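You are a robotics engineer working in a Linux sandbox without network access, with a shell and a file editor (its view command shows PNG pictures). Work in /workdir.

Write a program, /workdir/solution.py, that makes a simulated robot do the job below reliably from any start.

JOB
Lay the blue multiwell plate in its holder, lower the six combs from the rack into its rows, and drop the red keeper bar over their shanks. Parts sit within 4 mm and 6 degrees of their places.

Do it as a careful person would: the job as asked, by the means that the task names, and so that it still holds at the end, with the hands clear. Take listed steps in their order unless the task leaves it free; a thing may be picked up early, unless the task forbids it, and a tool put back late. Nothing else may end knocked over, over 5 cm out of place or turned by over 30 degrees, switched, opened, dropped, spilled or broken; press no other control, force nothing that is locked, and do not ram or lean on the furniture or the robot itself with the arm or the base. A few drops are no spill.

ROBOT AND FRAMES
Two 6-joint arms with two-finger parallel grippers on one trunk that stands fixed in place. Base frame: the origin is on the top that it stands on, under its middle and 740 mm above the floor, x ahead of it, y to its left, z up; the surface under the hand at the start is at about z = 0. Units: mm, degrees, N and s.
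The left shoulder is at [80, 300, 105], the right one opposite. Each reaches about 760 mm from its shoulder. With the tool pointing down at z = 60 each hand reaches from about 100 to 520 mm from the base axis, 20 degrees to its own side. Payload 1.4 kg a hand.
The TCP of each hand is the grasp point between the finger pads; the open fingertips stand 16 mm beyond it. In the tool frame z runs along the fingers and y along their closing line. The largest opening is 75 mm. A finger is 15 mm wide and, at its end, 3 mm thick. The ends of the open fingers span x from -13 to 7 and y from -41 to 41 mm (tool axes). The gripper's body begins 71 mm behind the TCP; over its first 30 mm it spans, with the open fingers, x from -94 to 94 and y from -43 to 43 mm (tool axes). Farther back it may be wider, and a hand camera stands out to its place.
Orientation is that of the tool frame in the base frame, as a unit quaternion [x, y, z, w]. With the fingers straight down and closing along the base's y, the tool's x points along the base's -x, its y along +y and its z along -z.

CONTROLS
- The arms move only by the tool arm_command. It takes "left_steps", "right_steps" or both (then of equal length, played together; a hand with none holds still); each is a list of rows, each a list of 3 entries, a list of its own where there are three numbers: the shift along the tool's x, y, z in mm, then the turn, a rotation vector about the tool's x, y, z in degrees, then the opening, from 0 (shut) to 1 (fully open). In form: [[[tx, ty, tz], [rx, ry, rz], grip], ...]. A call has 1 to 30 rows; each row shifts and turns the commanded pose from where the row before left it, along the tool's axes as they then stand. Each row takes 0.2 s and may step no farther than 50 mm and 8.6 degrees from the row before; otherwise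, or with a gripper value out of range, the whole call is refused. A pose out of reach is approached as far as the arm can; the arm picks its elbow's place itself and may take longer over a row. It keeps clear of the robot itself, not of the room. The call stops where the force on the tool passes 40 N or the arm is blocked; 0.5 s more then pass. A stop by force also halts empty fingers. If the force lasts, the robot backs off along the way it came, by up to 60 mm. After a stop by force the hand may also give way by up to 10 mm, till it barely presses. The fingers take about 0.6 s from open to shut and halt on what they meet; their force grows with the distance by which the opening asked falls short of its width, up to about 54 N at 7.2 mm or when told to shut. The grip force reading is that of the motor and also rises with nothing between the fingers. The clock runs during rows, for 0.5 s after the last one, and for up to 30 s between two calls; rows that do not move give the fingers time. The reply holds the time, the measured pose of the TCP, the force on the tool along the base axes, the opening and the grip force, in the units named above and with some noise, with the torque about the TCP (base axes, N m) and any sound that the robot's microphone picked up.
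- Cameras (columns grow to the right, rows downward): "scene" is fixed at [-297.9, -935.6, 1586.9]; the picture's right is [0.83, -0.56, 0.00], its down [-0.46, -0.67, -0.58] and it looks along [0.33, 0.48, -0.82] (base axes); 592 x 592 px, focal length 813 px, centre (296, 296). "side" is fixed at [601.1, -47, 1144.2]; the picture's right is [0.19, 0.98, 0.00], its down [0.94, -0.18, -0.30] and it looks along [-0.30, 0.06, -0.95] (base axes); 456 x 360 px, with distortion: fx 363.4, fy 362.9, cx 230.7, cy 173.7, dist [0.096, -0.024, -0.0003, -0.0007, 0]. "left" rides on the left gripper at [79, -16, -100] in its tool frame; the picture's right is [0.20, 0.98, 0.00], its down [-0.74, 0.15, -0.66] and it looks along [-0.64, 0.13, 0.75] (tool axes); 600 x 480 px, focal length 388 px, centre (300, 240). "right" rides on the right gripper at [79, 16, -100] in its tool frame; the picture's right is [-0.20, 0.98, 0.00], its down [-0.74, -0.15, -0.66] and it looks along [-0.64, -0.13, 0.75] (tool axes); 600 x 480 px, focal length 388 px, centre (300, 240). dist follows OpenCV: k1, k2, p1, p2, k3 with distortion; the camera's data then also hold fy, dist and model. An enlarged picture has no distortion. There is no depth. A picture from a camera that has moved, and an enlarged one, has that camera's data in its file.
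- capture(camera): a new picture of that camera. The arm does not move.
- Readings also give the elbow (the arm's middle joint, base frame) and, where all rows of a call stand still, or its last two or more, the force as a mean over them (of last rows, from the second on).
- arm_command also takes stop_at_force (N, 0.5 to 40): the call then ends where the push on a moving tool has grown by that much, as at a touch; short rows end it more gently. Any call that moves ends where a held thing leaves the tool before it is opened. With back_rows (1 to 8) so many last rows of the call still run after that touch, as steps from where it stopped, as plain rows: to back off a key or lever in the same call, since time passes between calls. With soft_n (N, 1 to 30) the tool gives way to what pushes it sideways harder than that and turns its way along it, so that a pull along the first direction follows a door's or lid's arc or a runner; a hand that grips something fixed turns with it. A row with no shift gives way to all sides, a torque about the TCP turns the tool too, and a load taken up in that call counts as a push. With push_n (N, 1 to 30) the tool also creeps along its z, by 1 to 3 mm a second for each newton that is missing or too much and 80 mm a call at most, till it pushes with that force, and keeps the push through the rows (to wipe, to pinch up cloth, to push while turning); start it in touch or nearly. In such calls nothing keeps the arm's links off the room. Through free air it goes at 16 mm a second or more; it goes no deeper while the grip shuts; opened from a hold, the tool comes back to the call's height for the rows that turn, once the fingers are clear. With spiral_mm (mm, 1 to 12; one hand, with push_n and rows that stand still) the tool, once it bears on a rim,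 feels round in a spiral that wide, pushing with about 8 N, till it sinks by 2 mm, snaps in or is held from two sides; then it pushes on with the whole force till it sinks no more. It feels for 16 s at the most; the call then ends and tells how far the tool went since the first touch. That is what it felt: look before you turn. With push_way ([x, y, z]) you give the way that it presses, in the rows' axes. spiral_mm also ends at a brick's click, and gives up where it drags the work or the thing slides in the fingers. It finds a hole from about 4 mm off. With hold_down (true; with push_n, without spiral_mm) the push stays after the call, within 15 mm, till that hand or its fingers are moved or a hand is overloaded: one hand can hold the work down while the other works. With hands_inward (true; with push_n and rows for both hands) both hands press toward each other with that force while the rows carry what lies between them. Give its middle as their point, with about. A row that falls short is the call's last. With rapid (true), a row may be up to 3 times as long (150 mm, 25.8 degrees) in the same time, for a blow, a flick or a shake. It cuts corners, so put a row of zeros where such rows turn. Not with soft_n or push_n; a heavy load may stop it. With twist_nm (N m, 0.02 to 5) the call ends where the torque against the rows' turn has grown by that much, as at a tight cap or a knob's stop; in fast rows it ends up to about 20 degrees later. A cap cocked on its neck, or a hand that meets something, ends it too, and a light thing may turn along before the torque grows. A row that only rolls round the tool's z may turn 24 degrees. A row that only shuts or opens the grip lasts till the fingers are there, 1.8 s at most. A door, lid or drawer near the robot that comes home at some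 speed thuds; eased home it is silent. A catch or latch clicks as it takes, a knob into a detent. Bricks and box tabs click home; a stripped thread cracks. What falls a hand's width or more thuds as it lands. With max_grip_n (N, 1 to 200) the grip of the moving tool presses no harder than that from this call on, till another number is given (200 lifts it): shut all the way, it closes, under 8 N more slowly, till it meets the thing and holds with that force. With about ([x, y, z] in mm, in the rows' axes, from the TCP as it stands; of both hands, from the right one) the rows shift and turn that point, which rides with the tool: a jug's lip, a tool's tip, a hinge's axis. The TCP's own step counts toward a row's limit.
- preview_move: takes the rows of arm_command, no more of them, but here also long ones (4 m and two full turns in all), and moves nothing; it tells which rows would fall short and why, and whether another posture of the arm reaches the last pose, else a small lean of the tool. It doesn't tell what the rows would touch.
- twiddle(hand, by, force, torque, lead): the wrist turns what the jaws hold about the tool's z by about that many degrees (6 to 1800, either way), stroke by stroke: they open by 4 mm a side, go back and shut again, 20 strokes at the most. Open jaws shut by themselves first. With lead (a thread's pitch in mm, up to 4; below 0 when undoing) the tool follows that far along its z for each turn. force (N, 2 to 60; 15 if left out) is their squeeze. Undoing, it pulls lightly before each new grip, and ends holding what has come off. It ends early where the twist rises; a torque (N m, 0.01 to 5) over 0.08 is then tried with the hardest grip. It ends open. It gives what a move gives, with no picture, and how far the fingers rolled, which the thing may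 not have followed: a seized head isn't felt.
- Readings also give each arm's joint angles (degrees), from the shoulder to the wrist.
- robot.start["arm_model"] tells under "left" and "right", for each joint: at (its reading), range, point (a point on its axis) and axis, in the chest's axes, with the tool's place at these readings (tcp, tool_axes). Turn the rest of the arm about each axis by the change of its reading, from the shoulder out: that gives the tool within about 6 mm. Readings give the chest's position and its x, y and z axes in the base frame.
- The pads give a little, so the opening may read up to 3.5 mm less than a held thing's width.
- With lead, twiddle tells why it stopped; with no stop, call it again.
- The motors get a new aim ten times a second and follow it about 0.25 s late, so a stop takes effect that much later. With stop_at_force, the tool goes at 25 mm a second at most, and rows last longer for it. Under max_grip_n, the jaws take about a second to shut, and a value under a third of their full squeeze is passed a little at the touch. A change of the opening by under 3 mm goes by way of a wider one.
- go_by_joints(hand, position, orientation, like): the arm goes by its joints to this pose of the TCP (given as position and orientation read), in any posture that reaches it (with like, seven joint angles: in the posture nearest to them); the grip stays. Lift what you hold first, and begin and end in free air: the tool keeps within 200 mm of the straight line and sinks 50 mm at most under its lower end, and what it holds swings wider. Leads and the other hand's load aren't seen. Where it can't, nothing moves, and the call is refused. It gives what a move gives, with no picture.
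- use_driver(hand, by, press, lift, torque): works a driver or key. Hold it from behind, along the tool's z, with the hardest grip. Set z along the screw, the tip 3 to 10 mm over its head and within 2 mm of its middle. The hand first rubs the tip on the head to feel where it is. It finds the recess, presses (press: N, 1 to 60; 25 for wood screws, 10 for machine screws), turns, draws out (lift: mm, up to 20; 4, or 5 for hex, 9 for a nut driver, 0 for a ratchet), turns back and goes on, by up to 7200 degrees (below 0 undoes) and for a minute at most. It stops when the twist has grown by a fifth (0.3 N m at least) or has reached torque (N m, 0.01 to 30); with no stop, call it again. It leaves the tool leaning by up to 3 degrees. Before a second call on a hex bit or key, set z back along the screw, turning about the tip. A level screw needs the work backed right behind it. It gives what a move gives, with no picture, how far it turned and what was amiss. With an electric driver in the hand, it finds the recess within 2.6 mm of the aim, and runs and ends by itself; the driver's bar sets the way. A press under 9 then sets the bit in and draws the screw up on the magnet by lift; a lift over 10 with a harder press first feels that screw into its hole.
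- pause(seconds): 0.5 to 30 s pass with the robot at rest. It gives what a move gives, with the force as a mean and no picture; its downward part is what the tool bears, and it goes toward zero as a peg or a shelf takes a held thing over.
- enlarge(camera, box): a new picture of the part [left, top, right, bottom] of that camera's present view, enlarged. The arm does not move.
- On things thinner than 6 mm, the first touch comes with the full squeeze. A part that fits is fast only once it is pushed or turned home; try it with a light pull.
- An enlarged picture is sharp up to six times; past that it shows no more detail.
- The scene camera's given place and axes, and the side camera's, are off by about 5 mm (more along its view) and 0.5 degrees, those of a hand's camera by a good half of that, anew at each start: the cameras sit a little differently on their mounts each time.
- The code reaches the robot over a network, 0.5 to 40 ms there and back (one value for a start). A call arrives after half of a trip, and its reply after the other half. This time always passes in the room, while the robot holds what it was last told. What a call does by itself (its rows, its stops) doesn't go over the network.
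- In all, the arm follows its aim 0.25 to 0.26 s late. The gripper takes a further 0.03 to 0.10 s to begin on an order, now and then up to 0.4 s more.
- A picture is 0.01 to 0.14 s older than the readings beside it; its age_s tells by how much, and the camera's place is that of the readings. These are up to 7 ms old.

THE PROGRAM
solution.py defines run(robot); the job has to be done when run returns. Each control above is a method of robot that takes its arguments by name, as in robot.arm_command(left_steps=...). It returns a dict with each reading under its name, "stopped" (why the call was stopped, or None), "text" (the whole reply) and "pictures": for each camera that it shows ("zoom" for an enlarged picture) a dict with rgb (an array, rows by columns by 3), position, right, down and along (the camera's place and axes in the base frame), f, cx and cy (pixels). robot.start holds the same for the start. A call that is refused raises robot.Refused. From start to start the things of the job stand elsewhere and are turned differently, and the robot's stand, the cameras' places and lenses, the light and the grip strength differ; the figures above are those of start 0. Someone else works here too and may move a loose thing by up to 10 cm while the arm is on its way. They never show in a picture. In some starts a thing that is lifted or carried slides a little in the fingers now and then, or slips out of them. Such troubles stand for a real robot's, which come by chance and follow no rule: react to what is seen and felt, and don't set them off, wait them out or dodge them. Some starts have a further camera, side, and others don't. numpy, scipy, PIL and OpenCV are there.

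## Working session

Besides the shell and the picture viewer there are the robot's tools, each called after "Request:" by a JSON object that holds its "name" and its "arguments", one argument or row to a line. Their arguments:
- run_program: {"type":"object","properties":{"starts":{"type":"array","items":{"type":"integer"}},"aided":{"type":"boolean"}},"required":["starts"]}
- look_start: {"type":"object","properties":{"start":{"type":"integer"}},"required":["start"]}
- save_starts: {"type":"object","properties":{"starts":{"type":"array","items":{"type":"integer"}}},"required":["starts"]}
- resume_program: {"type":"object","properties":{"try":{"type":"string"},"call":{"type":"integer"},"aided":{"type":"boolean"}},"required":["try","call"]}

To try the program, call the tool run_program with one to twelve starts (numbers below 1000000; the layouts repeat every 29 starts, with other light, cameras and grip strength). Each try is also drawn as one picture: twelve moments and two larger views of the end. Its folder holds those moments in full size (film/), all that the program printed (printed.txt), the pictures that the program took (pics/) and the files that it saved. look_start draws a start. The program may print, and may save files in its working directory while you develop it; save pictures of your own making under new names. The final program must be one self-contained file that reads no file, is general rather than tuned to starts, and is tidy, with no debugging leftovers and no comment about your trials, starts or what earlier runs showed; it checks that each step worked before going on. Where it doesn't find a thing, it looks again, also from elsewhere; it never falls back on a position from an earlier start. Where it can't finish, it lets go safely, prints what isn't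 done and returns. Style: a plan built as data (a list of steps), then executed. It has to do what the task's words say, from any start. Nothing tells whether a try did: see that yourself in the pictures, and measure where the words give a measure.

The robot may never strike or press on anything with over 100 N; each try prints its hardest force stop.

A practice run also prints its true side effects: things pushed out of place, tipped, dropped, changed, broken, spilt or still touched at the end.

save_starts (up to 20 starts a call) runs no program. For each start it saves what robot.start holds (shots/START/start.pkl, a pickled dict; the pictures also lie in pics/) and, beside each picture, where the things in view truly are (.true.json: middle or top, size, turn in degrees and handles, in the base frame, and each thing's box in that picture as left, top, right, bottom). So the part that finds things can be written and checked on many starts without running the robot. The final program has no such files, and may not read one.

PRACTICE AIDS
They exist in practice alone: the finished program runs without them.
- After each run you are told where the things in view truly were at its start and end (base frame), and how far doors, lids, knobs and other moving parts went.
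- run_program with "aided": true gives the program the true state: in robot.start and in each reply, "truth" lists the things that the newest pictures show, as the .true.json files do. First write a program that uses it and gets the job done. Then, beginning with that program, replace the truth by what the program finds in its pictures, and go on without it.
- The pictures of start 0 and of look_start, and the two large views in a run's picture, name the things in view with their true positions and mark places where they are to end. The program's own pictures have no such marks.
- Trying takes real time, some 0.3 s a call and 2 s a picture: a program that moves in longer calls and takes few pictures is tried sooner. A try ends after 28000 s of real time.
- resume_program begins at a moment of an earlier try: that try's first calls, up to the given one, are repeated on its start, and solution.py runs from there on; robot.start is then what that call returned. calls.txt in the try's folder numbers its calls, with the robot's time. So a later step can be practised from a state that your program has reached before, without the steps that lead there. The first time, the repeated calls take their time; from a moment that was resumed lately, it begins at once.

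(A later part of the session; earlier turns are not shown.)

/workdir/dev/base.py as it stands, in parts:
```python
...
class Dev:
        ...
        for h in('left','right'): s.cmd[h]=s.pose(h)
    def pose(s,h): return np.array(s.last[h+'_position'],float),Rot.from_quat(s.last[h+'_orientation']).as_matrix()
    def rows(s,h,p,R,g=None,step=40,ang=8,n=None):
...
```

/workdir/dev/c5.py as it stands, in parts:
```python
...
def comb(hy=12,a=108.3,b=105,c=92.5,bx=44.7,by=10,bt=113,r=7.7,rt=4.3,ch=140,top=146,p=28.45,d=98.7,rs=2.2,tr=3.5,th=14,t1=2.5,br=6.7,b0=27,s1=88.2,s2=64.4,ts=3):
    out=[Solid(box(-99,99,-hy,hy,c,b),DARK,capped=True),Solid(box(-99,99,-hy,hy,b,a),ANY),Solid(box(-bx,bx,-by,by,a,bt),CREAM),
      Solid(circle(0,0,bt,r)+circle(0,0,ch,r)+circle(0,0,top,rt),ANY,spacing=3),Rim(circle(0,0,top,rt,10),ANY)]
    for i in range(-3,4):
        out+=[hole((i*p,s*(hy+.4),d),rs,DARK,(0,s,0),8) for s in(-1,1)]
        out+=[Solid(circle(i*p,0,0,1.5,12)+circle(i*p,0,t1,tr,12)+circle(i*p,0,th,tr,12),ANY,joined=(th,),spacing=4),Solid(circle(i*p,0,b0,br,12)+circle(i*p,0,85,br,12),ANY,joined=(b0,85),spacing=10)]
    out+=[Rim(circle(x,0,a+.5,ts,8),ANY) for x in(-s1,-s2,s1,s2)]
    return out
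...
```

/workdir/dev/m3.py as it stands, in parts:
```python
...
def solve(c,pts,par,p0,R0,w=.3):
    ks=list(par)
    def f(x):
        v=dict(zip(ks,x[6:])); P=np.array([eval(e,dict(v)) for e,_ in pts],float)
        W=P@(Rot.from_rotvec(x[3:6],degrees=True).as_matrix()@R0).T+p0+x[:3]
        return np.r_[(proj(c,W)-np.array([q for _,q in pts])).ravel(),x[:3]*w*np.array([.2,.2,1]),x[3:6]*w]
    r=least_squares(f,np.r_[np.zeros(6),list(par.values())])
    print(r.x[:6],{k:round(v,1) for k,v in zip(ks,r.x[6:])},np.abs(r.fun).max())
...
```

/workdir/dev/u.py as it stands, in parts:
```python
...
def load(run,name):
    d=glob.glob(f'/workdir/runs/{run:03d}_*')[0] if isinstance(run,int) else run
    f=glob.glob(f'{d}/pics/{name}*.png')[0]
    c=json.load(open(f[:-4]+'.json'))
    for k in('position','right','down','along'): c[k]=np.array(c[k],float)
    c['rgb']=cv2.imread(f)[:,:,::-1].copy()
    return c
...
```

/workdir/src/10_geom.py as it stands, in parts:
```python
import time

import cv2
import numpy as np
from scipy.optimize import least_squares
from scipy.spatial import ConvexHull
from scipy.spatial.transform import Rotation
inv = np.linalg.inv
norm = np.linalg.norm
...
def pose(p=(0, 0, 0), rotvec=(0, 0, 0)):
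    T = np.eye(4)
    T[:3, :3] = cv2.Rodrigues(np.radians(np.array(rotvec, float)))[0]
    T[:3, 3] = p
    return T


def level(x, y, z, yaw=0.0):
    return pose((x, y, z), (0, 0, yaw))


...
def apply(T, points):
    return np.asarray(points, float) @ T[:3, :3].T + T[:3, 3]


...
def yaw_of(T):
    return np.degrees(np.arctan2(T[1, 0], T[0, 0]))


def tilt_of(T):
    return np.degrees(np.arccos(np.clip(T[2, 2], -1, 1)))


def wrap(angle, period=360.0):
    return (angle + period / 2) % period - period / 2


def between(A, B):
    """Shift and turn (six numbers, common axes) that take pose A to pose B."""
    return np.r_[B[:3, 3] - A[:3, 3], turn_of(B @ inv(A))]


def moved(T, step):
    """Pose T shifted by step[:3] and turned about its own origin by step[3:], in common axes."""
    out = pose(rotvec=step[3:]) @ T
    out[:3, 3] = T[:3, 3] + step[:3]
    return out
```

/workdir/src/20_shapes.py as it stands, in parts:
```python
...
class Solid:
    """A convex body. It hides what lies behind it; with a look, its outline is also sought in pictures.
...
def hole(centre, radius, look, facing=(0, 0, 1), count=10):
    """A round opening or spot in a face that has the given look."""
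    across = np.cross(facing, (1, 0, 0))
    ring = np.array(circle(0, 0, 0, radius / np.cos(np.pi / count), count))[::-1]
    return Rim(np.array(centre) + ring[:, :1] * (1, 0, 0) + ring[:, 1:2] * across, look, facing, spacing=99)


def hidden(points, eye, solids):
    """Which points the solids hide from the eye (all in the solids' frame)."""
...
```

View /workdir/v/a.png

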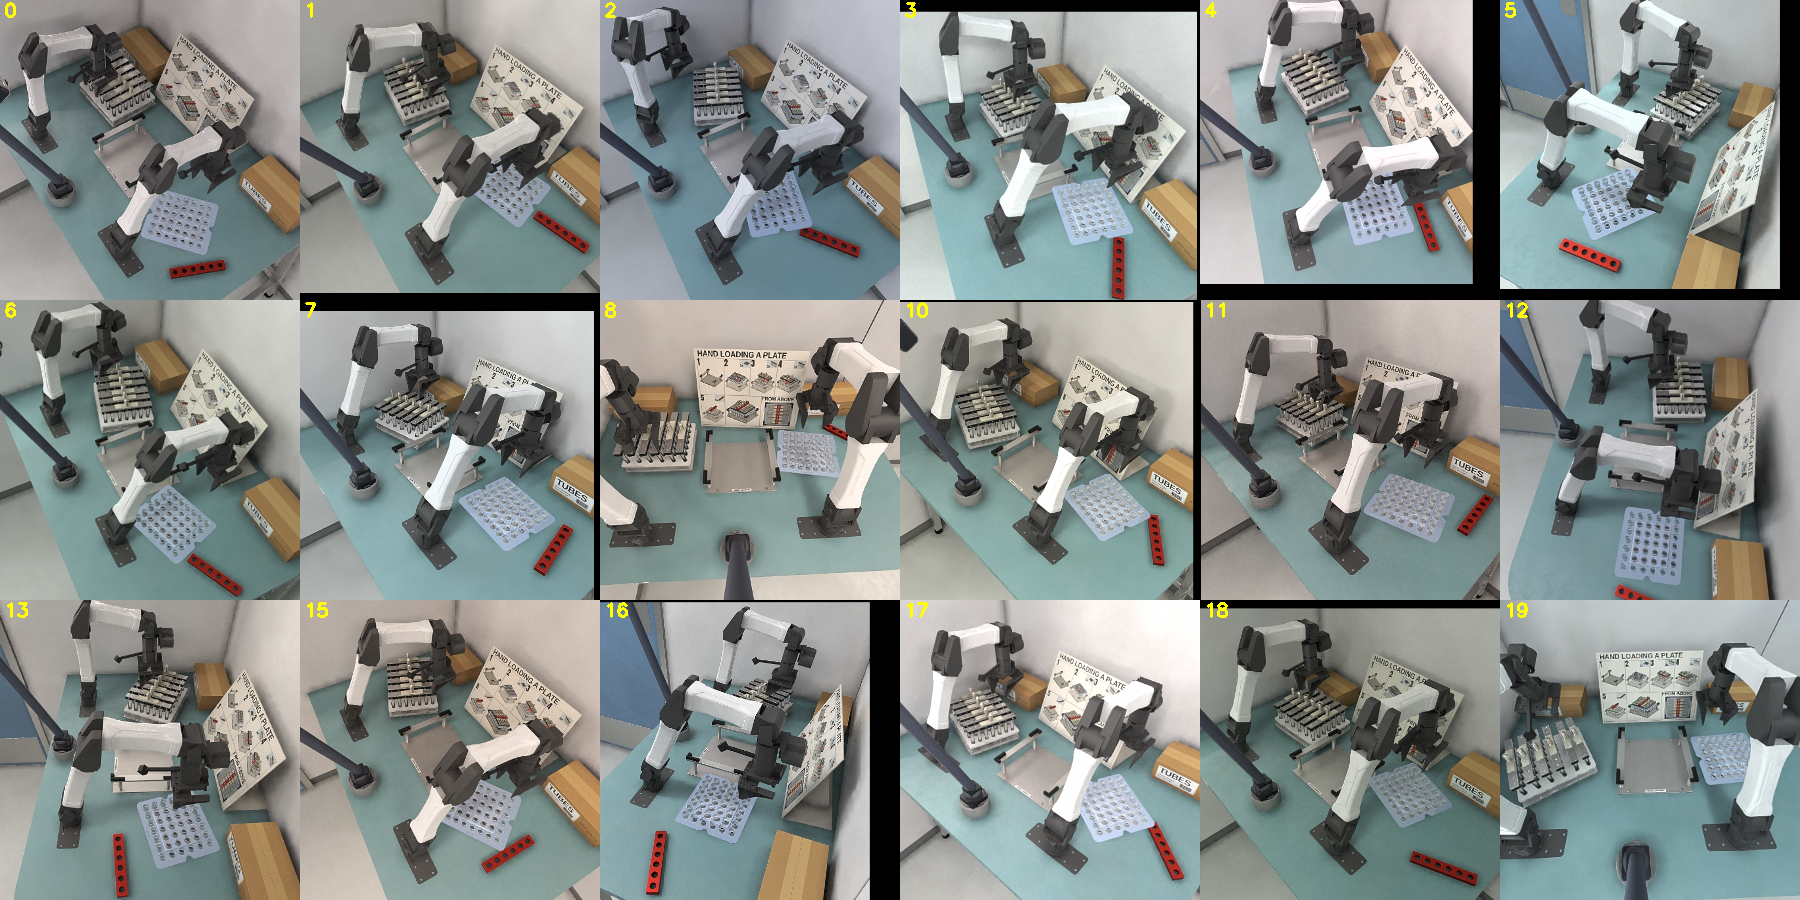

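```bash
cd /workdir; cat > src/30_parts.py <<'E'
# ---------------------------------------------------------------- the parts

WELL_PITCH, ROW_PITCH, RACK_PITCH = 28.4, 30.4, 42.0
RIM_Z, REST_Z, RAIL_Z, RACK_FLOOR_Z, RACK_TOP_Z = 18.7, 34.0, 75.0, 8.0, 46.0
SIX, SEVEN = np.arange(-2.5, 3), np.arange(-3, 4)


def slab(half_x, half_y, z0, z1, radius):
    return [(x + np.sign(x) * (half_x - radius), y + np.sign(y) * (half_y - radius), z)
            for x, y, _ in circle(0, 0, 0, radius) for z in (z0, z1)]


def plate_shape():
    """Origin in the middle of the underside, x along the rows."""
    wells = [hole((WELL_PITCH * i, ROW_PITCH * j, RIM_Z), 8.0, BLUE, count=8) for i in SEVEN for j in SIX]
    return [Solid(slab(115.2, 101.2, 0, 4, 14), BLUE, spacing=4), Solid(box(-93, 93, -84, 84, 4, 17))] + wells


def holder_shape():
    """Origin midway between the rails' tops, x along the rails."""
    shape = [Solid(box(-114.5, 114.5, -128.5, 128.5, -74.5, -73), BRIGHT, spacing=10)]
    section = ((0, 0), (12, 0), (12, 4), (8, 11), (0, 11))
    for v in (-1, 1):
        shape.append(Solid(box(-114.8, 114.8, 104 * v, 128.6 * v, -8, 0), ANY, spacing=10))
        for u in (-1, 1):
            shape += [Solid([(u * x, v * (128.6 - w), z) for x in (65.8, 114.8) for w, z in section], DARK, spacing=4),
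                      Solid([(u * (114.8 - w), v * y, z) for y in (104, 116.6) for w, z in section], DARK, spacing=4),
                      Solid(circle(85 * u, 117 * v, -73, 6.3) + circle(85 * u, 117 * v, -8, 6.3), ANY,
                            joined=(-8,), spacing=10)]
    return shape


def comb_shape():
    """Origin on the shank's axis, level with the pipette tips; x along the comb."""
    shape = [Solid(box(-99, 99, -12, 12, 93, 105), DARK, capped=True),
             Solid(box(-99, 99, -12, 12, 105, 108), ANY, spacing=8),
             Solid(box(-44.5, 44.5, -10.3, 10.3, 108, 114), CREAM, spacing=4),
             Solid(circle(0, 0, 114, 8) + circle(0, 0, 141, 8) + circle(0, 0, 146, 4.4), ANY, spacing=3),
             Rim(circle(0, 0, 146, 4.4, 10), ANY)]
    shape += [Rim(circle(x, 0, 108.5, 3, 8), ANY) for x in (-88.6, -64.5, 64.5, 88.6)]
    for x in WELL_PITCH * SEVEN:
        shape += [hole((x, 12.4 * v, 98.7), 2.3, DARK, (0, v, 0), 6) for v in (-1, 1)]
        shape += [Solid(circle(x, 0, 0, 1.5, 12) + circle(x, 0, 2.5, 4.1, 12) + circle(x, 0, 14, 4.1, 12), ANY,
                        joined=(0, 2.5, 14), spacing=6),
                  Solid(circle(x, 0, 27, 6.8, 12) + circle(x, 0, 85, 6.8, 12), ANY, joined=(27, 85), spacing=15)]
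    return shape


def rack_shape():
    """Origin in the middle of the foot, x along the rows."""
    return [Solid(slab(106, 126, 38, RACK_TOP_Z, 8), BRIGHT, spacing=8), Solid(box(-106, 106, -126, 126, 0, 38))]


def bar_shape():
    """Origin in the middle of the underside, x along the bar."""
    holes = [hole((x, 0, 14), 9.0, RED) for x in ROW_PITCH * SIX]
    return [Solid(box(-93, 93, -16, 16, 0, 14), RED, spacing=4)] + holes


def finger_shape(gap):
    """Both fingers in the tool frame."""
    shape = []
    for v in (-1, 1):
        tip, pad, root = ([(x, v * (gap / 2 + y), z) for x, y in ((front, 0), (back, 0), (front, thick), (back, thin))]
                          for z, front, back, thick, thin in ((14.6, 5.6, -5.8, 2.8, 2.8), (-11.4, 5.7, -26.3, 7.3, 5),
                                                              (-51.4, 7.4, -47.7, 22.4, 12)))
        shape += [Solid(tip + pad, DARK, joined=(-11.4,), spacing=2),
                  Solid(pad + root, DARK, joined=(-11.4, -51.4), spacing=3)]
    return shape


E
cat > src/40_view.py <<'E'
# ---------------------------------------------------------------- pictures

class Body:
    """Something with a shape and an estimated pose."""

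    def __init__(self, name, shape, T=None):
        self.name, self.shape, self.T = name, shape, T


class View:
    """A picture and its camera's pose. `screens` are corner sets of robot parts, `bodies` may hide one another."""

    def __init__(self, picture, T=None, screens=(), bodies=()):
        self.T = camera_pose(picture) if T is None else T
        self.f, self.centre = picture["f"], np.array([picture["cx"], picture["cy"]]) - 0.5
        self.rgb = np.asarray(picture["rgb"])
        self.size = np.array(self.rgb.shape[1::-1])
        self.bodies = list(bodies)
        self.free = np.pad(np.ones(self.size[::-1] - 6, np.uint8), 3)
        for corners in screens:
            if self.depth(corners).min() > 10:
                hull = cv2.convexHull(self.project(corners).round().astype(np.int32))
                cv2.fillConvexPoly(self.free, hull, 0)
                cv2.polylines(self.free, [hull], True, 0, 7)
        self.slopes = {}

    def depth(self, points):
        return (np.asarray(points, float) - self.T[:3, 3]) @ self.T[:3, 2]

    def project(self, points):
        q = (np.asarray(points, float) - self.T[:3, 3]) @ self.T[:3, :3]
        return q[..., :2] / np.maximum(q[..., 2:], 1.0) * self.f + self.centre

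    def channel(self, look):
        r, g, b = self.rgb.astype(np.float32).transpose(2, 0, 1)
        grey = (r + g + b) / 3
        light = np.log(grey + 20)
        return {DARK: -light, BRIGHT: 2 * np.log(r + 20), ANY: 3 * light, BLUE: 4 * (b - g) / (grey + 40),
                RED: np.clip(2 * (r - g) / (r + 20), -0.2, 0.8), CREAM: 5 * (g - b) / (grey + 40)}[look]

    def gradient(self, look, blur):
        """The size of a step in this look along the columns and along the rows."""
        if (look, blur) not in self.slopes:
            soft = cv2.GaussianBlur(self.channel(look), (0, 0), blur)
            self.slopes[look, blur] = np.dstack(np.gradient(soft)[::-1]) * np.float32(2.5 * np.hypot(blur, 0.8))
        return self.slopes[look, blur]

    def dots(self, shape, T, others=()):
        """The shape's unhidden outline: points, tangents and inward sides in its own frame, and their looks."""
        eye = apply(inv(T), self.T[:3, 3])
        parts = [(*s.outline(eye), s.look) for s in shape if s.look is not None]
        p, d, inward = (np.vstack([part[k] for part in parts]) for k in range(3))
        look = np.concatenate([[part[3]] * len(part[0]) for part in parts]).astype(int)
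        keep = np.flatnonzero(~hidden(p, eye, shape))
        for other in others:
            back = inv(other.T)
            keep = keep[~hidden(apply(back @ T, p[keep]), apply(back, self.T[:3, 3]), other.shape)]
        return p[keep], d[keep], inward[keep], look[keep]

    def normals(self, T, p, d, inward):
        """Pixels of the dots and their inward unit normals in the picture."""
        pixels, ahead, inside = self.project(apply(T, [p, p + 0.5 * d, p + 0.5 * inward]))
        n = (ahead - pixels)[:, ::-1] * (1, -1) / (norm(ahead - pixels, axis=1, keepdims=True) + 1e-9)
        return pixels, n * np.where(((inside - pixels) * n).sum(1) < 0, -1, 1)[:, None]

    def match(self, body, reach):
        """For each visible dot of the body, the likeliest edge within `reach` pixels across it."""
        p, d, inward, look = self.dots(body.shape, body.T, [b for b in self.bodies if b.name != body.name])
        pixels, n = self.normals(body.T, p, d, inward)
        column, row = np.clip(pixels.round().astype(int), 0, self.size - 1).T
        seen = (self.free[row, column] > 0) & (self.depth(apply(body.T, p)) > 20)
        p, pixels, n, look = p[seen], pixels[seen], n[seen], look[seen]
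        blur = 1.0 if reach < 7 else 2.0
        offsets = np.arange(-np.ceil(2 * reach / blur) - 1, np.ceil(2 * reach / blur) + 2) * blur / 2
        value = np.zeros((len(p), len(offsets)))
        for k in np.unique(look):
            normal = n[look == k, None]
            line = pixels[look == k, None] + offsets[:, None] * normal
            for aside in (-1.5, 0, 1.5):
                at = (line + aside * normal[..., ::-1] * (1, -1)).astype(np.float32)
                value[look == k] += edge_strength(cv2.remap(self.gradient(k, blur), at, None, 1), normal, k) / 3
        before, at, after = value[:, :-2], value[:, 1:-1], value[:, 2:]
        peak = np.where((at > before) & (at >= after), at, 0)
        best = (peak * np.exp(-0.7 * (offsets[1:-1] / reach) ** 2)).argmax(1)
        before, at, after, peak = (a[np.arange(len(p)), best] for a in (before, at, after, peak))
        fine = np.clip(0.5 * (before - after) / np.minimum(before - 2 * at + after, -1e-6), -0.5, 0.5)
        return p, pixels + (offsets[1:-1][best] + fine * blur / 2)[:, None] * n, n, np.where(peak > 0.12, peak, 0)

    def edge_maps(self, looks, stride):
        """Per look and edge direction: how much more than the clutter round it such an edge shows in each cell."""
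        cells = tuple(-(-self.size // stride))
        free = self.free[::stride, ::stride]
        maps = np.zeros((6, DIRECTIONS, *cells[::-1]), np.float32)
        for k in looks:
            for i, angle in enumerate(np.arange(DIRECTIONS) * 2 * np.pi / DIRECTIONS):
                value = edge_strength(self.gradient(k, 1.0), np.float32([np.cos(angle), np.sin(angle)]), k) * self.free
                value = cv2.dilate(cv2.blur(value, (3, 3)), np.ones((stride + 1,) * 2))[::stride, ::stride]
                value = cv2.GaussianBlur(value, (0, 0), 0.6)
                maps[k, i] = (value - cv2.blur(value, (9, 9))) * free
        return maps


DIRECTIONS = 16


def camera_pose(picture):
    T = pose(picture["position"])
    T[:3, :3] = Rotation.from_matrix(np.array([picture[k] for k in ("right", "down", "along")], float).T).as_matrix()
    return T


def edge_strength(gradient, n, look):
    """How well (0 to 1) the gradient fits an edge that has its look on the side of n."""
    across = gradient[..., 0] * n[..., 0] + gradient[..., 1] * n[..., 1]
    aslant = np.abs(gradient[..., 0] * n[..., 1] - gradient[..., 1] * n[..., 0])
    value = np.maximum((np.abs(across) if look == ANY else across) - aslant, 0)
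    return value / (value + 0.3)


# ---------------------------------------------------------------- fitting shapes to pictures

COARSE, FINE = (12, 8, 5, 3, 2, 2), (5, 3, 2, 2)


class Fit:
    """How many dots of a body's outline were in view, and how many of them lie on edges."""

    def __init__(self, seen, hits):
        self.hits, self.share = int(hits), hits / max(seen, 1)
        self.merit = self.hits * self.share


def adjust(sights, slack, reaches=FINE, anchors={}):
    """Pull outlines onto edges for all (view, body) sights together, and tell how well each then fits.

    Only the views and bodies in `slack` move; it gives their spread about the anchor pose, as six deviations or as
    a covariance.
    """
    place = {item: slice(6 * i, 6 * i + 6) for i, item in enumerate(slack)}
    anchors = {item: anchors.get(item, item.T) for item in slack}
    stiffness = block_diag(*[inv(s if np.ndim(s) == 2 else np.diag(np.square(s))) for s in slack.values()])
    for reach in reaches:
        matches = [view.match(body, reach) for view, body in sights]
        for _ in range(4):
            H, fits = stiffness.copy(), []
            pull = stiffness @ np.concatenate([between(item.T, anchors[item]) for item in slack])
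            for (view, body), (p, edge, n, strength) in zip(sights, matches):
                world = apply(body.T, p)
                q = (world - view.T[:3, 3]) @ view.T[:3, :3]
                slope = np.c_[n, -(n * q[:, :2]).sum(1) / q[:, 2]] * view.f / q[:, 2:] @ view.T[:3, :3].T
                J = np.zeros((len(p), len(H)))
                for item, sign in ((body, 1), (view, -1)):
                    if item in place:
                        J[:, place[item]] = sign * np.c_[slope, np.radians(np.cross(world - item.T[:3, 3], slope))]
                miss = ((edge - view.project(world)) * n).sum(1)
                weight = 0.3 * strength / (1 + (miss / (0.4 * reach)) ** 2) ** 2
                H += J.T @ (J * weight[:, None])
                pull += J.T @ (weight * miss)
                fits.append(Fit(len(p), ((strength > 0.2) & (np.abs(miss) < 1.2)).sum()))
            step = np.linalg.solve(H, pull)
            for item in slack:
                item.T = moved(item.T, step[place[item]])
    return fits


def seek(view, body, span, effort=800):
    """Search the view for the body within `span` (six half widths) of its pose; gives the best pose and its fit.

    Poses are tried at random, each with every small shift in the picture; the best are varied and at last fitted.
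    """
    others = [b for b in view.bodies if b.name != body.name]
    random, outlines = np.random.default_rng(0), {}

    def outline(T):
        key = tuple((between(body.T, T)[[0, 1, 5]] / (100, 100, 15)).round())
        if key not in outlines:
            dots = view.dots(body.shape, T, others)
            outlines[key] = [a[random.permutation(len(a))[:0].tolist() or slice(None, None, 1 + len(a) // 300)] for a in dots]
        return outlines[key]

    def best_shift(T, windows, stride, reach):
        p, d, inward, look = outline(T)
        pixels, n = view.normals(T, p, d, inward)
        cell = (pixels / stride).round().astype(int) + reach
        seen = ((cell >= 0) & (cell < windows.shape[3:1:-1])).all(1)
        way = (np.arctan2(n[:, 1], n[:, 0]) * DIRECTIONS / (2 * np.pi)).round().astype(int) % DIRECTIONS
        scores = windows[look[seen], way[seen], cell[seen, 1], cell[seen, 0]].sum(0)
        row, column = np.unravel_index(scores.argmax(), scores.shape)
        middle = pixels[seen].mean(0) if seen.any() else view.centre
        a, b = (np.r_[px - view.centre, view.f] for px in (middle, middle + stride * np.array([column - reach, row - reach])))
        swing = pose(rotvec=np.degrees(np.cross(a, b) / (norm(a) * norm(b))))
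        return scores.max(), view.T @ swing @ inv(view.T) @ T

    span, leads = np.array(span, float), [body.T]
    looks = {s.look for s in body.shape} - {None}
    size = 110 * view.f / norm(body.T[:3, 3] - view.T[:3, 3])
    for stride, reach, spread, count, keep in (
            (int(np.clip(size / 25, 3, 8)), 10, span, effort, 12),
            (int(np.clip(size / 50, 2, 4)), 5, np.minimum(span, (20, 20, 10, 3, 3, 4)), 25, 4)):
        maps = np.pad(view.edge_maps(looks, stride), [(0, 0)] * 2 + [(2 * reach, 2 * reach)] * 2)
        windows = sliding_window_view(maps, (2 * reach + 1,) * 2, (2, 3))
        tried = [best_shift(moved(T, spread * random.uniform(-1, 1, 6) * (i > 0)), windows, stride, reach)
                 for T in leads for i in range(count)]
        leads = []
        for _, T in sorted(tried, key=lambda t: -t[0]):
            if len(leads) < keep and all(np.abs(between(T, U) / (12, 12, 12, 6, 6, 4)).max() > 1 for U in leads):
                leads.append(T)
    trials = [Body(body.name, body.shape, T) for T in leads]
    fits = [adjust([(view, t)], {t: (20, 20, 20, 4, 4, 4)}, COARSE[1:])[0] for t in trials]
    best = int(np.argmax([f.merit for f in fits]))
    return trials[best].T, fits[best]


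E
sed -i 's/^import time\n//' src/10_geom.py
python - <<'E'
import re
s=open('/workdir/src/10_geom.py').read()
s=s.replace("import time\n\n","").replace("from scipy.optimize import least_squares\n","from numpy.lib.stride_tricks import sliding_window_view\nfrom scipy.linalg import block_diag\n")
open('/workdir/src/10_geom.py','w').write(s)
s=open('/workdir/src/40_view.py').read()
s=s.replace("""[a[random.permutation(len(a))[:0].tolist() or slice(None, None, 1 + len(a) // 300)] for a in dots]""","""[a[::1 + len(a) // 300] for a in dots]""")
open('/workdir/src/40_view.py','w').write(s)
E
cp dev/v.py dev/v_old.py
cat > dev/v.py <<'E'
from u import *
import glob as _g, time
for _f in sorted(_g.glob('/workdir/src/[0-8]*.py')): exec(compile(open(_f).read(),_f,'exec'))
def draw(view,bodies,k=1,box=None,gamma=1,label=None):
    im=view.rgb[:,:,::-1].copy()
    im=(255*(im/255.)**gamma).astype(np.uint8)
    im[view.free==0,0]=np.minimum(im[view.free==0,0].astype(int)+50,255)
    im=cv2.resize(im,None,fx=k,fy=k,interpolation=cv2.INTER_CUBIC)
    for b in bodies:
        p,t,n,s=view.match(b,2)
        if not len(p): continue
        px=view.project(apply(b.T,p)); e=np.abs(((t-px)*n).sum(1))
        for q,ok in zip(px,(s>.2)&(e<1.2)):
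            cv2.circle(im,tuple(np.round(((q+.5)*k-.5)*8).astype(int)),8,(0,200,0) if ok else (255,0,255),-1,cv2.LINE_AA,3)
    if box: im=im[box[1]*k:box[3]*k,box[0]*k:box[2]*k].copy()
    if label: cv2.putText(im,str(label),(4,16),0,.55,(0,255,255),2)
    return im
def toolT(r,h):
    T=np.eye(4); T[:3,:3]=Rotation.from_quat(r[h+'_orientation']).as_matrix(); T[:3,3]=r[h+'_position']; return T
def truth(s):
    out={}
    for c in('scene','side','left','right'):
        f=f'/workdir/shots/{s}/pics/000_{c}.true.json'
        if os.path.exists(f):
            for t in json.load(open(f))['things']: out[(t['name'],tuple(t['centre']))]=t
    return list(out.values())
def named(ts,w): return [t for t in ts if w in t['name']]
STARTS=sorted(int(d) for d in os.listdir('/workdir/shots'))
def start(s): return pickle.load(open(f'/workdir/shots/{s}/start.pkl','rb'))
E
cat > dev/t.py <<'E'
from v import *
PL,BA,HO=plate_shape(),bar_shape(),holder_shape()
for s in STARTS:
    st=start(s); v=View(st['pictures']['scene']); ts=truth(s); t0=time.time()
    T,f=seek(v,Body('p',PL,level(330,-330,34,-90)),(130,130,0,0,0,50)); t=named(ts,'multiwell')[0]
    o=f"{s} plate {(T[:3,3]-t['centre']+[0,0,10]).round()} {wrap(yaw_of(T)-t['yaw'],180):.1f} {tilt_of(T):.1f} {f.hits} {f.share:.2f}"
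    T,f=seek(v,Body('p',BA,level(350,-470,0,0)),(160,160,0,0,0,90)); t=named(ts,'keeper')[0]
    o+=f" | bar {(T[:3,3]-t['centre']+[0,0,7]).round()} {wrap(yaw_of(T)-t['yaw']+90,180):.1f} {tilt_of(T):.1f} {f.hits} {f.share:.2f}"
    T,f=seek(v,Body('p',HO,level(310,-20,75,0)),(80,80,0,0,0,10)); t=named(ts,'leaflet')[0]
    o+=f" | holder {T[:3,3].round()} {yaw_of(T):.1f} {tilt_of(T):.1f} {f.hits} {f.share:.2f} case {named(ts,'case')[0]['centre']}"
    print(o,round(time.time()-t0,1))
E
python dev/t.py
```

```text
0 plate [-26.  -9.  -2.] -0.1 0.2 347 0.64 | bar [-26.  -7.  -6.] -0.5 1.9 134 0.76 | holder [290. -22.  56.] -0.2 0.7 253 0.57 case [638.0, -447.0, 43.0] 1.9
1 plate [12. -7. -7.] -1.0 2.3 236 0.43 | bar [ 8. -8.  2.] 0.6 3.1 143 0.81 | holder [324. -21.  61.] -0.4 0.4 244 0.56 case [638.0, -447.0, 43.0] 1.8
2 plate [-5. -8.  1.] -0.3 0.7 230 0.42 | bar [-1. -4. -3.] -1.9 4.0 134 0.76 | holder [308. -19.  63.] 0.2 0.2 248 0.56 case [638.0, -447.0, 43.0] 1.9
3 plate [-5. -2.  0.] 0.5 0.1 295 0.54 | bar [ 1.  3. -8.] 0.7 2.1 141 0.80 | holder [255. -67.  68.] 0.2 0.1 194 0.44 case [588.0, -497.0, 43.0] 2.0
4 plate [ 8.  4. -0.] -1.1 3.0 270 0.50 | bar [ 4.  3. 15.] 0.1 2.0 117 0.66 | holder [317. -15.  78.] -0.1 0.4 230 0.52 case [638.0, 403.0, 43.0] 2.0
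5 plate [-3. -8.  8.] 0.4 0.9 226 0.42 | bar [-6. -4.  4.] -0.3 3.6 126 0.72 | holder [298. -19.  71.] -0.2 0.4 188 0.42 case [638.0, -447.0, 43.0] 1.9
6 plate [11. -0. -2.] 0.0 1.6 337 0.62 | bar [ 8. -3.  7.] -1.0 2.4 142 0.81 | holder [274. -65.  65.] -0.2 0.5 272 0.61 case [588.0, -497.0, 43.0] 1.9
7 plate [5. 0. 0.] 0.5 0.6 346 0.64 | bar [8. 1. 0.] 0.1 1.3 133 0.76 | holder [267. -64.  68.] 0.1 0.2 284 0.65 case [588.0, 353.0, 43.0] 1.8
8 plate [-1.  2. -8.] 0.3 0.8 255 0.47 | bar [  7. -16. -26.] -6.0 3.8 65 0.37 | holder [309. -22.  64.] -0.0 0.5 317 0.87 case [638.0, -447.0, 43.0] 1.9
10 plate [ 5.  7. -5.] 0.4 0.9 349 0.64 | bar [1. 4. 5.] 0.3 1.8 124 0.70 | holder [268. -58.  64.] 0.2 0.1 267 0.61 case [588.0, 353.0, 43.0] 2.0
11 plate [-6. -9.  3.] -0.7 4.5 240 0.44 | bar [-6. -7. 11.] -0.2 1.9 118 0.67 | holder [314. -21.  71.] 0.1 0.4 255 0.58 case [638.0, -447.0, 43.0] 2.0
12 plate [ 2. -0. -1.] 0.2 1.1 376 0.69 | bar [ 2. -0.  8.] -0.1 2.2 122 0.69 | holder [309. -66.  63.] 0.2 0.5 275 0.64 case [638.0, -497.0, 43.0] 2.0
13 plate [-5. -1. -5.] -0.1 0.3 310 0.57 | bar [-4. -4.  9.] -0.2 4.2 140 0.80 | holder [305. -74.  76.] -0.2 2.0 186 0.43 case [638.0, -497.0, 43.0] 1.9
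15 plate [ 0.  3. -9.] 0.8 0.8 293 0.54 | bar [-2.  3.  3.] 0.6 3.0 143 0.81 | holder [312. -13.  56.] 0.2 0.2 249 0.57 case [638.0, -447.0, 43.0] 1.8
16 plate [ -9.  -1. -18.] -0.2 4.7 236 0.43 | bar [-5. -5. -1.] -0.1 1.4 138 0.78 | holder [245. -62.  56.] 0.2 0.3 259 0.59 case [588.0, -497.0, 43.0] 1.9
17 plate [  6. -11.  -6.] -0.4 1.7 280 0.51 | bar [  5. -11.   1.] 0.3 0.3 124 0.70 | holder [268. -75.  63.] 0.3 0.3 257 0.59 case [588.0, 353.0, 43.0] 1.7
18 plate [-4.  0. -9.] 0.6 0.4 321 0.59 | bar [-2. -1. -7.] -1.1 4.0 139 0.79 | holder [256. -68.  63.] 0.3 0.4 271 0.62 case [588.0, 353.0, 43.0] 1.9
19 plate [-0.  4.  7.] 0.8 2.3 251 0.46 | bar [250.  55.  26.] -63.9 3.8 48 0.27 | holder [307. -70.  81.] 0.5 0.2 318 0.88 case [638.0, 353.0, 43.0] 2.0
```

```bash
cd /workdir; cat solution.py | tail -45; ls runs/006_start1; python - <<'E'
import pickle
st=pickle.load(open('/workdir/shots/1/start.pkl','rb'))
print(st['arm_model']['left']); print({k:v for k,v in st['pictures']['left'].items() if k!='rgb'}); print(st.keys())
E
head -30 runs/006_start1/printed.txt | cut -c1-220
```

```text
            P.append(R@p+t);A.append(R@a)
            r=cv2.Rodrigues(a*d)[0]
            t=t+R@(p-r@p);R=R@r
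        if full: return R@s.tcp+t,R@s.R,np.array(P),np.array(A)
        return R@s.tcp+t,R@s.R
    def ik(s,p,R,q=None):
        q=s.at.copy() if q is None else np.array(q,float)
        for it in range(60):
            x,X,P,A=s.fk(q,True)
            e=np.r_[p-x,200*cv2.Rodrigues(R@X.T)[0].ravel()]
            if np.linalg.norm(e)<.05: break
            J=np.vstack([np.cross(A,x-P).T,200*A.T])
            dq=np.degrees(np.linalg.solve(J.T@J+25*np.eye(6),J.T@e))
            q=q+dq*min(1,20/np.abs(dq).max())
        m=np.minimum(q-s.rng[:,0],s.rng[:,1]-q).min()
        return q,(m if np.linalg.norm(e)<1 else -99)
def tool(az,tilt,roll=0): return Rz(az)@Ry(-tilt)@DOWN@Rz(roll)
def run(robot):
    np.set_printoptions(suppress=True,precision=1)
    d=Dev(robot); rng=np.random.default_rng(0)
    d.grip['left']=0.
    def err(h,p,R):
        q,Q=d.pose(h); return np.r_[p-q,Rot.from_matrix(R@Q.T).as_rotvec(degrees=True)]
    def step(h,e,wig=0):
        p,R=d.cmd[h]; p=p+e[:3]; R=Rot.from_rotvec(e[3:],degrees=True).as_matrix()@R
        rows=[]
        if wig:
            for a in wig:
                v=np.array([1.,.6,-1])*a
                rows+=d.rows(h,p+v,Rot.from_rotvec(np.array([.3,.3,.3])*a,degrees=True).as_matrix()@R,n=1)
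        rows+=d.rows(h,p,R,step=10)
        d.last=robot.arm_command(**{h+'_steps':rows})
    for h in('left','right'):
      p0,R0=d.pose(h)
      for mode in('plain','gain.7','wig'):
        print(h,mode)
        for t in range(4):
            p=p0+rng.normal(size=3)*6; R=Rot.from_rotvec(rng.normal(size=3)*1.5,degrees=True).as_matrix()@R0
            out=[]
            for i in range(6):
                e=err(h,p,R)
                step(h,e*(.7 if mode=='gain.7' and i else 1),(3,-2.4,1.8,-1.2,.6) if mode=='wig' else 0)
                e=err(h,p,R); out.append('%.1f/%.1f'%(np.linalg.norm(e[:3]),np.linalg.norm(e[3:])))
            print(out,e)
    a=d.pose('left')[0]; d.last=robot.pause(seconds=10); print(d.pose('left')[0]-a, d.last['text'])
calls.txt
film
film.png
pics
printed.txt
solution.py
{'at': [11.89, 25.15, 0.0, 72.77, 83.96, 89.98, 11.94], 'range': [[-148.0, 173.0], [-88.0, 118.0], [0.0, 0.0], [2.0, 175.0], [-88.0, 88.0], [2.0, 178.0], [-118.0, 118.0]], 'point': [[60.0, 300.0, -40.9], [79.6, 295.9, 0.0], [79.6, 295.9, 0.0], [189.4, 272.7, 239.0], [434.9, 221.0, 264.6], [471.2, 213.4, 189.4], [431.4, 221.8, 155.4]], 'axis': [[0.0, 0.0, -1.0], [0.2061, 0.9785, 0.0], [0.0, 0.0, 0.0], [0.2061, 0.9785, 0.0], [0.2061, 0.9785, 0.0], [0.978, -0.206, -0.0329], [0.0322, -0.0064, 0.9995]], 'slides': [False, False, False, False, False, False, False], 'tcp': [383.2, 222.6, 25.9], 'tool_axes': [[-0.9995, -0.0009, 0.0322], [-0.0007, 1.0, 0.0064], [-0.0322, 0.0064, -0.9995]]}
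{'position': array([307.1, 206.3, 233.4]), 'right': array([-0.2034,  0.979 ,  0.0122]), 'down': array([0.7584, 0.1496, 0.6343]), 'along': array([ 0.6192,  0.1383, -0.7729]), 'f': 387.7, 'cx': 300.0, 'cy': 240.0, 'age_s': 0.043}
dict_keys(['stopped', 'text', 'time_s', 'left_position', 'left_orientation', 'left_ft_force', 'left_ft_torque', 'left_finger_gap', 'left_finger_force', 'left_joint angles', 'left_elbow', 'right_position', 'right_orientation', 'right_ft_force', 'right_ft_torque', 'right_finger_gap', 'right_finger_force', 'right_joint angles', 'right_elbow', 'chest position', 'chest axes', 'pictures', 'arm_model'])
left plain
['1.3/0.6', '1.9/0.2', '1.8/0.1', '0.9/0.2', '1.5/0.2', '1.4/0.2'] [ 0.1  0.3 -1.4 -0.1  0.1  0. ]
['3.8/0.8', '2.5/0.2', '2.9/0.4', '2.6/0.4', '2.2/0.4', '0.7/0.2'] [-0.5 -0.3  0.5 -0.2  0.1  0.1]
['4.9/0.6', '1.3/0.1', '1.0/0.1', '0.9/0.2', '1.0/0.1', '0.9/0.2'] [-0.7  0.5 -0.5  0.1  0.1  0.1]
['2.2/0.6', '1.2/0.2', '0.5/0.3', '0.3/0.2', '3.9/0.4', '2.7/0.2'] [-0.7 -0.6  2.5 -0.1 -0.2 -0.1]
left gain.7
['3.1/0.4', '1.8/0.4', '1.9/0.1', '2.1/0.1', '1.3/0.4', '0.4/0.1'] [ 0.1 -0.3 -0.2  0.1 -0.1  0.1]
['4.8/1.0', '1.3/0.3', '1.2/0.3', '0.7/0.4', '2.2/0.4', '1.2/0.2'] [ 0.  -1.2  0.3 -0.1  0.  -0.1]
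['1.7/0.4', '3.5/0.5', '1.1/0.2', '1.0/0.2', '1.0/0.2', '0.8/0.3'] [-0.3  0.5 -0.5 -0.2  0.  -0.2]
['2.4/0.2', '1.2/0.2', '2.8/0.3', '1.8/0.2', '1.4/0.1', '1.6/0.2'] [-1.   1.2  0.4  0.1  0.2  0.1]
left wig
['1.9/0.7', '1.3/0.3', '0.7/0.1', '1.8/0.5', '0.6/0.3', '2.5/0.3'] [-0.5  0.3  2.4 -0.1 -0.2  0.1]
['2.2/0.2', '0.8/0.3', '1.7/0.4', '0.8/0.2', '1.4/0.2', '0.8/0.1'] [-0.6  0.4  0.3  0.  -0.  -0.1]
['1.6/0.3', '1.7/0.4', '1.6/0.3', '1.9/0.1', '2.0/0.3', '2.0/0.2'] [-0.6 -1.3  1.4 -0.1 -0.1 -0. ]
['0.5/0.4', '1.1/0.4', '0.8/0.3', '0.3/0.2', '2.2/0.2', '1.3/0.3'] [ 0.3 -0.8 -1.  -0.1  0.1 -0.2]
right plain
['1.9/0.7', '1.3/0.2', '1.0/0.3', '0.9/0.2', '0.7/0.3', '1.3/0.3'] [ 0.6  0.2  1.1  0.2 -0.2  0. ]
['2.5/0.3', '2.3/0.3', '1.0/0.4', '1.2/0.2', '0.7/0.2', '0.5/0.2'] [ 0.3  0.3 -0.3  0.   0.  -0.2]
['2.1/0.4', '1.3/0.2', '0.9/0.2', '0.6/0.1', '1.0/0.2', '0.9/0.2'] [ 0.3 -0.5  0.7  0.  -0.1 -0.1]
['1.2/0.5', '0.6/0.2', '1.3/0.3', '1.2/0.1', '1.0/0.2', '1.2/0.2'] [ 0.3  0.2  1.1  0.1 -0.2 -0.1]
right gain.7
['4.2/0.7', '1.7/0.4', '1.5/0.2', '1.7/0.4', '1.3/0.3', '1.0/0.3'] [ 0.2  0.6 -0.8  0.1 -0.2  0.2]
['1.3/0.3', '0.8/0.2', '1.2/0.4', '1.1/0.3', '0.6/0.1', '0.4/0.2'] [ 0.4  0.1 -0.1  0.1  0.1  0.1]
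['2.8/0.5', '1.4/0.2', '1.6/0.2', '1.8/0.3', '0.8/0.1', '1.0/0.1'] [-0.8 -0.2  0.5  0.  -0.   0.1]
['2.3/0.4', '1.9/0.5', '0.7/0.1', '0.4/0.3', '0.7/0.4', '0.5/0.3'] [-0.2  0.2  0.3  0.2 -0.2  0. ]
right wig
['1.2/0.3', '2.3/0.4', '0.8/0.5', '0.4/0.3', '1.7/0.2', '1.5/0.5'] [-1.   1.1  0.5  0.2 -0.4  0. ]
['1.3/0.2', '0.6/0.5', '0.7/0.4', '1.2/0.0', '0.6/0.2', '1.3/0.2'] [ 0.6 -0.9  0.6 -0.1 -0.1  0.1]
['1.8/0.4', '1.4/0.4', '1.4/0.2', '1.0/0.4', '1.7/0.2', '1.3/0.2'] [ 1.1  0.6  0.5 -0.  -0.   0.2]
['1.1/0.2', '0.2/0.1', '1.8/0.3', '1.4/0.4', '1.0/0.4', '0.5/0.4'] [-0.5  0.1 -0.1  0.3 -0.  -0.1]
```

```bash
cd /workdir; python - <<'E'
import pickle
l=pickle.load(open('/workdir/runs/005_start1/log.pkl','rb'))
for r in l[3:6]: print({k:(v if k!='pictures' else {c:{a:b for a,b in p.items() if a!='rgb'} for c,p in v.items()}) for k,v in r.items()})
E
cat runs/005_start1/pics/006_right.json; df -h /workdir | tail -1; tail -5 runs/005_start1/printed.txt | cut -c1-300
```

```text
{'stopped': None, 'text': "time_s: 6.0\nleft_position: [383.9, 222.6, 212.4]\nleft_orientation: [0.003, 0.99, -0.001, 0.142]\nleft_ft_force: [0.6, 0.2, -1.0]\nleft_ft_torque: [0.0, -0.01, 0.01]\nleft_finger_gap: 75.0\nleft_finger_force: 0.0\nleft_joint angles: [13.6, 11.8, 0.0, 70.6, 81.8, 93.6, 12.8]\nleft_elbow: [132.1, 282.8, 364.1]\nright_position: [203.5, -153.8, 224.4]\nright_orientation: [-0.378, 0.867, 0.13, 0.297]\nright_ft_force: [1.1, -0.1, 1.9]\nright_ft_torque: [-0.06, 0.0, 0.05]\nright_finger_gap: 75.0\nright_finger_force: 0.1\nright_joint angles: [44.7, -34.6, 0.0, 110.2, 66.6, 88.5, -1.9]\nright_elbow: [-32.0, -390.9, 322.1]\nright joints allow a turn about the tool's z of: [130.0, -130.0]\nchest position: [0.1, 0.0, 105.1]\nchest axes: [[1.0, 0.0, 0.0], [0.0, 1.0, 0.0], [0.0, 0.0, 1.0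]]", 'time_s': 6.0, 'left_position': [383.9, 222.6, 212.4], 'left_orientation': [0.003, 0.99, -0.001, 0.142], 'left_ft_force': [0.6, 0.2, -1.0], 'left_ft_torque': [0.0, -0.01, 0.01], 'left_finger_gap': 75.0, 'left_finger_force': 0.0, 'left_joint angles': [13.6, 11.8, 0.0, 70.6, 81.8, 93.6, 12.8], 'left_elbow': [132.1, 282.8, 364.1], 'right_position': [203.5, -153.8, 224.4], 'right_orientation': [-0.378, 0.867, 0.13, 0.297], 'right_ft_force': [1.1, -0.1, 1.9], 'right_ft_torque': [-0.06, 0.0, 0.05], 'right_finger_gap': 75.0, 'right_finger_force': 0.1, 'right_joint angles': [44.7, -34.6, 0.0, 110.2, 66.6, 88.5, -1.9], 'right_elbow': [-32.0, -390.9, 322.1], "right joints allow a turn about the tool's z of": [130.0, -130.0], 'chest position': [0.1, 0.0, 105.1], 'chest axes': [[1.0, 0.0, 0.0], [0.0, 1.0, 0.0], [0.0, 0.0, 1.0]], 'pictures': {}}
{'stopped': None, 'text': 'taken', 'taken': '', 'pictures': {'right': {'position': array([ 107.3, -233.8,  255.9]), 'right': array([-0.6081,  0.784 ,  0.1245]), 'down': array([0.2353, 0.0283, 0.9716]), 'along': array([ 0.7582,  0.6202, -0.2016]), 'f': 387.7, 'cx': 300.0, 'cy': 240.0, 'age_s': 0.023}}}
{'stopped': None, 'text': "time_s: 8.0\nleft_position: [202.0, 105.8, 229.0]\nleft_orientation: [0.379, 0.867, -0.133, 0.296]\nleft_ft_force: [-0.1, 0.2, -0.1]\nleft_ft_torque: [0.02, 0.03, -0.02]\nleft_finger_gap: 75.0\nleft_finger_force: 0.0\nleft_joint angles: [56.1, -27.0, 0.0, 105.9, 63.6, 95.1, 7.1]\nleft_elbow: [3.8, 383.0, 340.0]\nright_position: [203.2, -153.9, 223.8]\nright_orientation: [-0.378, 0.867, 0.13, 0.296]\nright_ft_force: [1.6, 0.6, 1.2]\nright_ft_torque: [0.0, 0.07, 0.04]\nright_finger_gap: 75.0\nright_finger_force: 0.0\nright_joint angles: [44.8, -34.7, 0.0, 110.4, 66.6, 88.5, -1.9]\nright_elbow: [-32.0, -392.0, 322.0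]\nleft joints allow a turn about the tool's z of: [140.0, -120.0]\nchest position: [0.1, 0.0, 105.1]\nchest axes: [[1.0, 0.0, 0.0], [0.0, 1.0, 0.0], [0.0, 0.0, 1.0]]", 'time_s': 8.0, 'left_position': [202.0, 105.8, 229.0], 'left_orientation': [0.379, 0.867, -0.133, 0.296], 'left_ft_force': [-0.1, 0.2, -0.1], 'left_ft_torque': [0.02, 0.03, -0.02], 'left_finger_gap': 75.0, 'left_finger_force': 0.0, 'left_joint angles': [56.1, -27.0, 0.0, 105.9, 63.6, 95.1, 7.1], 'left_elbow': [3.8, 383.0, 340.0], 'right_position': [203.2, -153.9, 223.8], 'right_orientation': [-0.378, 0.867, 0.13, 0.296], 'right_ft_force': [1.6, 0.6, 1.2], 'right_ft_torque': [0.0, 0.07, 0.04], 'right_finger_gap': 75.0, 'right_finger_force': 0.0, 'right_joint angles': [44.8, -34.7, 0.0, 110.4, 66.6, 88.5, -1.9], 'right_elbow': [-32.0, -392.0, 322.0], "left joints allow a turn about the tool's z of": [140.0, -120.0], 'chest position': [0.1, 0.0, 105.1], 'chest axes': [[1.0, 0.0, 0.0], [0.0, 1.0, 0.0], [0.0, 0.0, 1.0]], 'pictures': {}}
{"position": [107.3, -233.8, 255.9], "right": [-0.6081, 0.784, 0.1245], "down": [0.2353, 0.0283, 0.9716], "along": [0.7582, 0.6202, -0.2016], "f": 387.7, "cx": 300.0, "cy": 240.0, "age_s": 0.023}/dev/vda        252G  1.6G   80G   2% /
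right cmd [ 200 -155  150] err [1.3 1.7 6.5] [-1.   0.7  0.1] F [0.4, -0.9, 1.8] gap 75.0 0.0 J [44.9, -57.0, 0.0, 141.0, 42.2, 88.2, -1.4] None []
right cmd [170 -90 190] err [ 2.  -0.3  3.8] [-1.   1.   0.3] F [1.3, -1.1, -1.8] gap 75.0 0.1 J [78.8, -26.1, 0.0, 114.3, 63.8, 124.9, 46.3] None []
right cmd [220 -70 230] err [-2.6  1.7  4.4] [-1.3  1.2  0.3] F [-0.9, 1.8, 1.7] gap 75.0 0.0 J [76.6, -28.7, 0.0, 116.5, 45.9, 134.5, 33.0] None []
right cmd [ 200 -155  230] err [0.9 3.3 9.9] [-0.9  0.5 -0.3] F [-1.5, 1.1, -2.1] gap 75.0 0.0 J [46.2, -53.0, 0.0, 123.8, 50.2, 89.6, -0.5] None []
right cmd [ 320 -220  230] err [-28.   17.1   5.1] [-1.8  1.  -9.1] F [-2.0, 1.6, -2.9] gap 75.0 0.0 J [-6.4, -11.5, 0.0, 100.0, 87.6, 29.9, -84.5] None []
```

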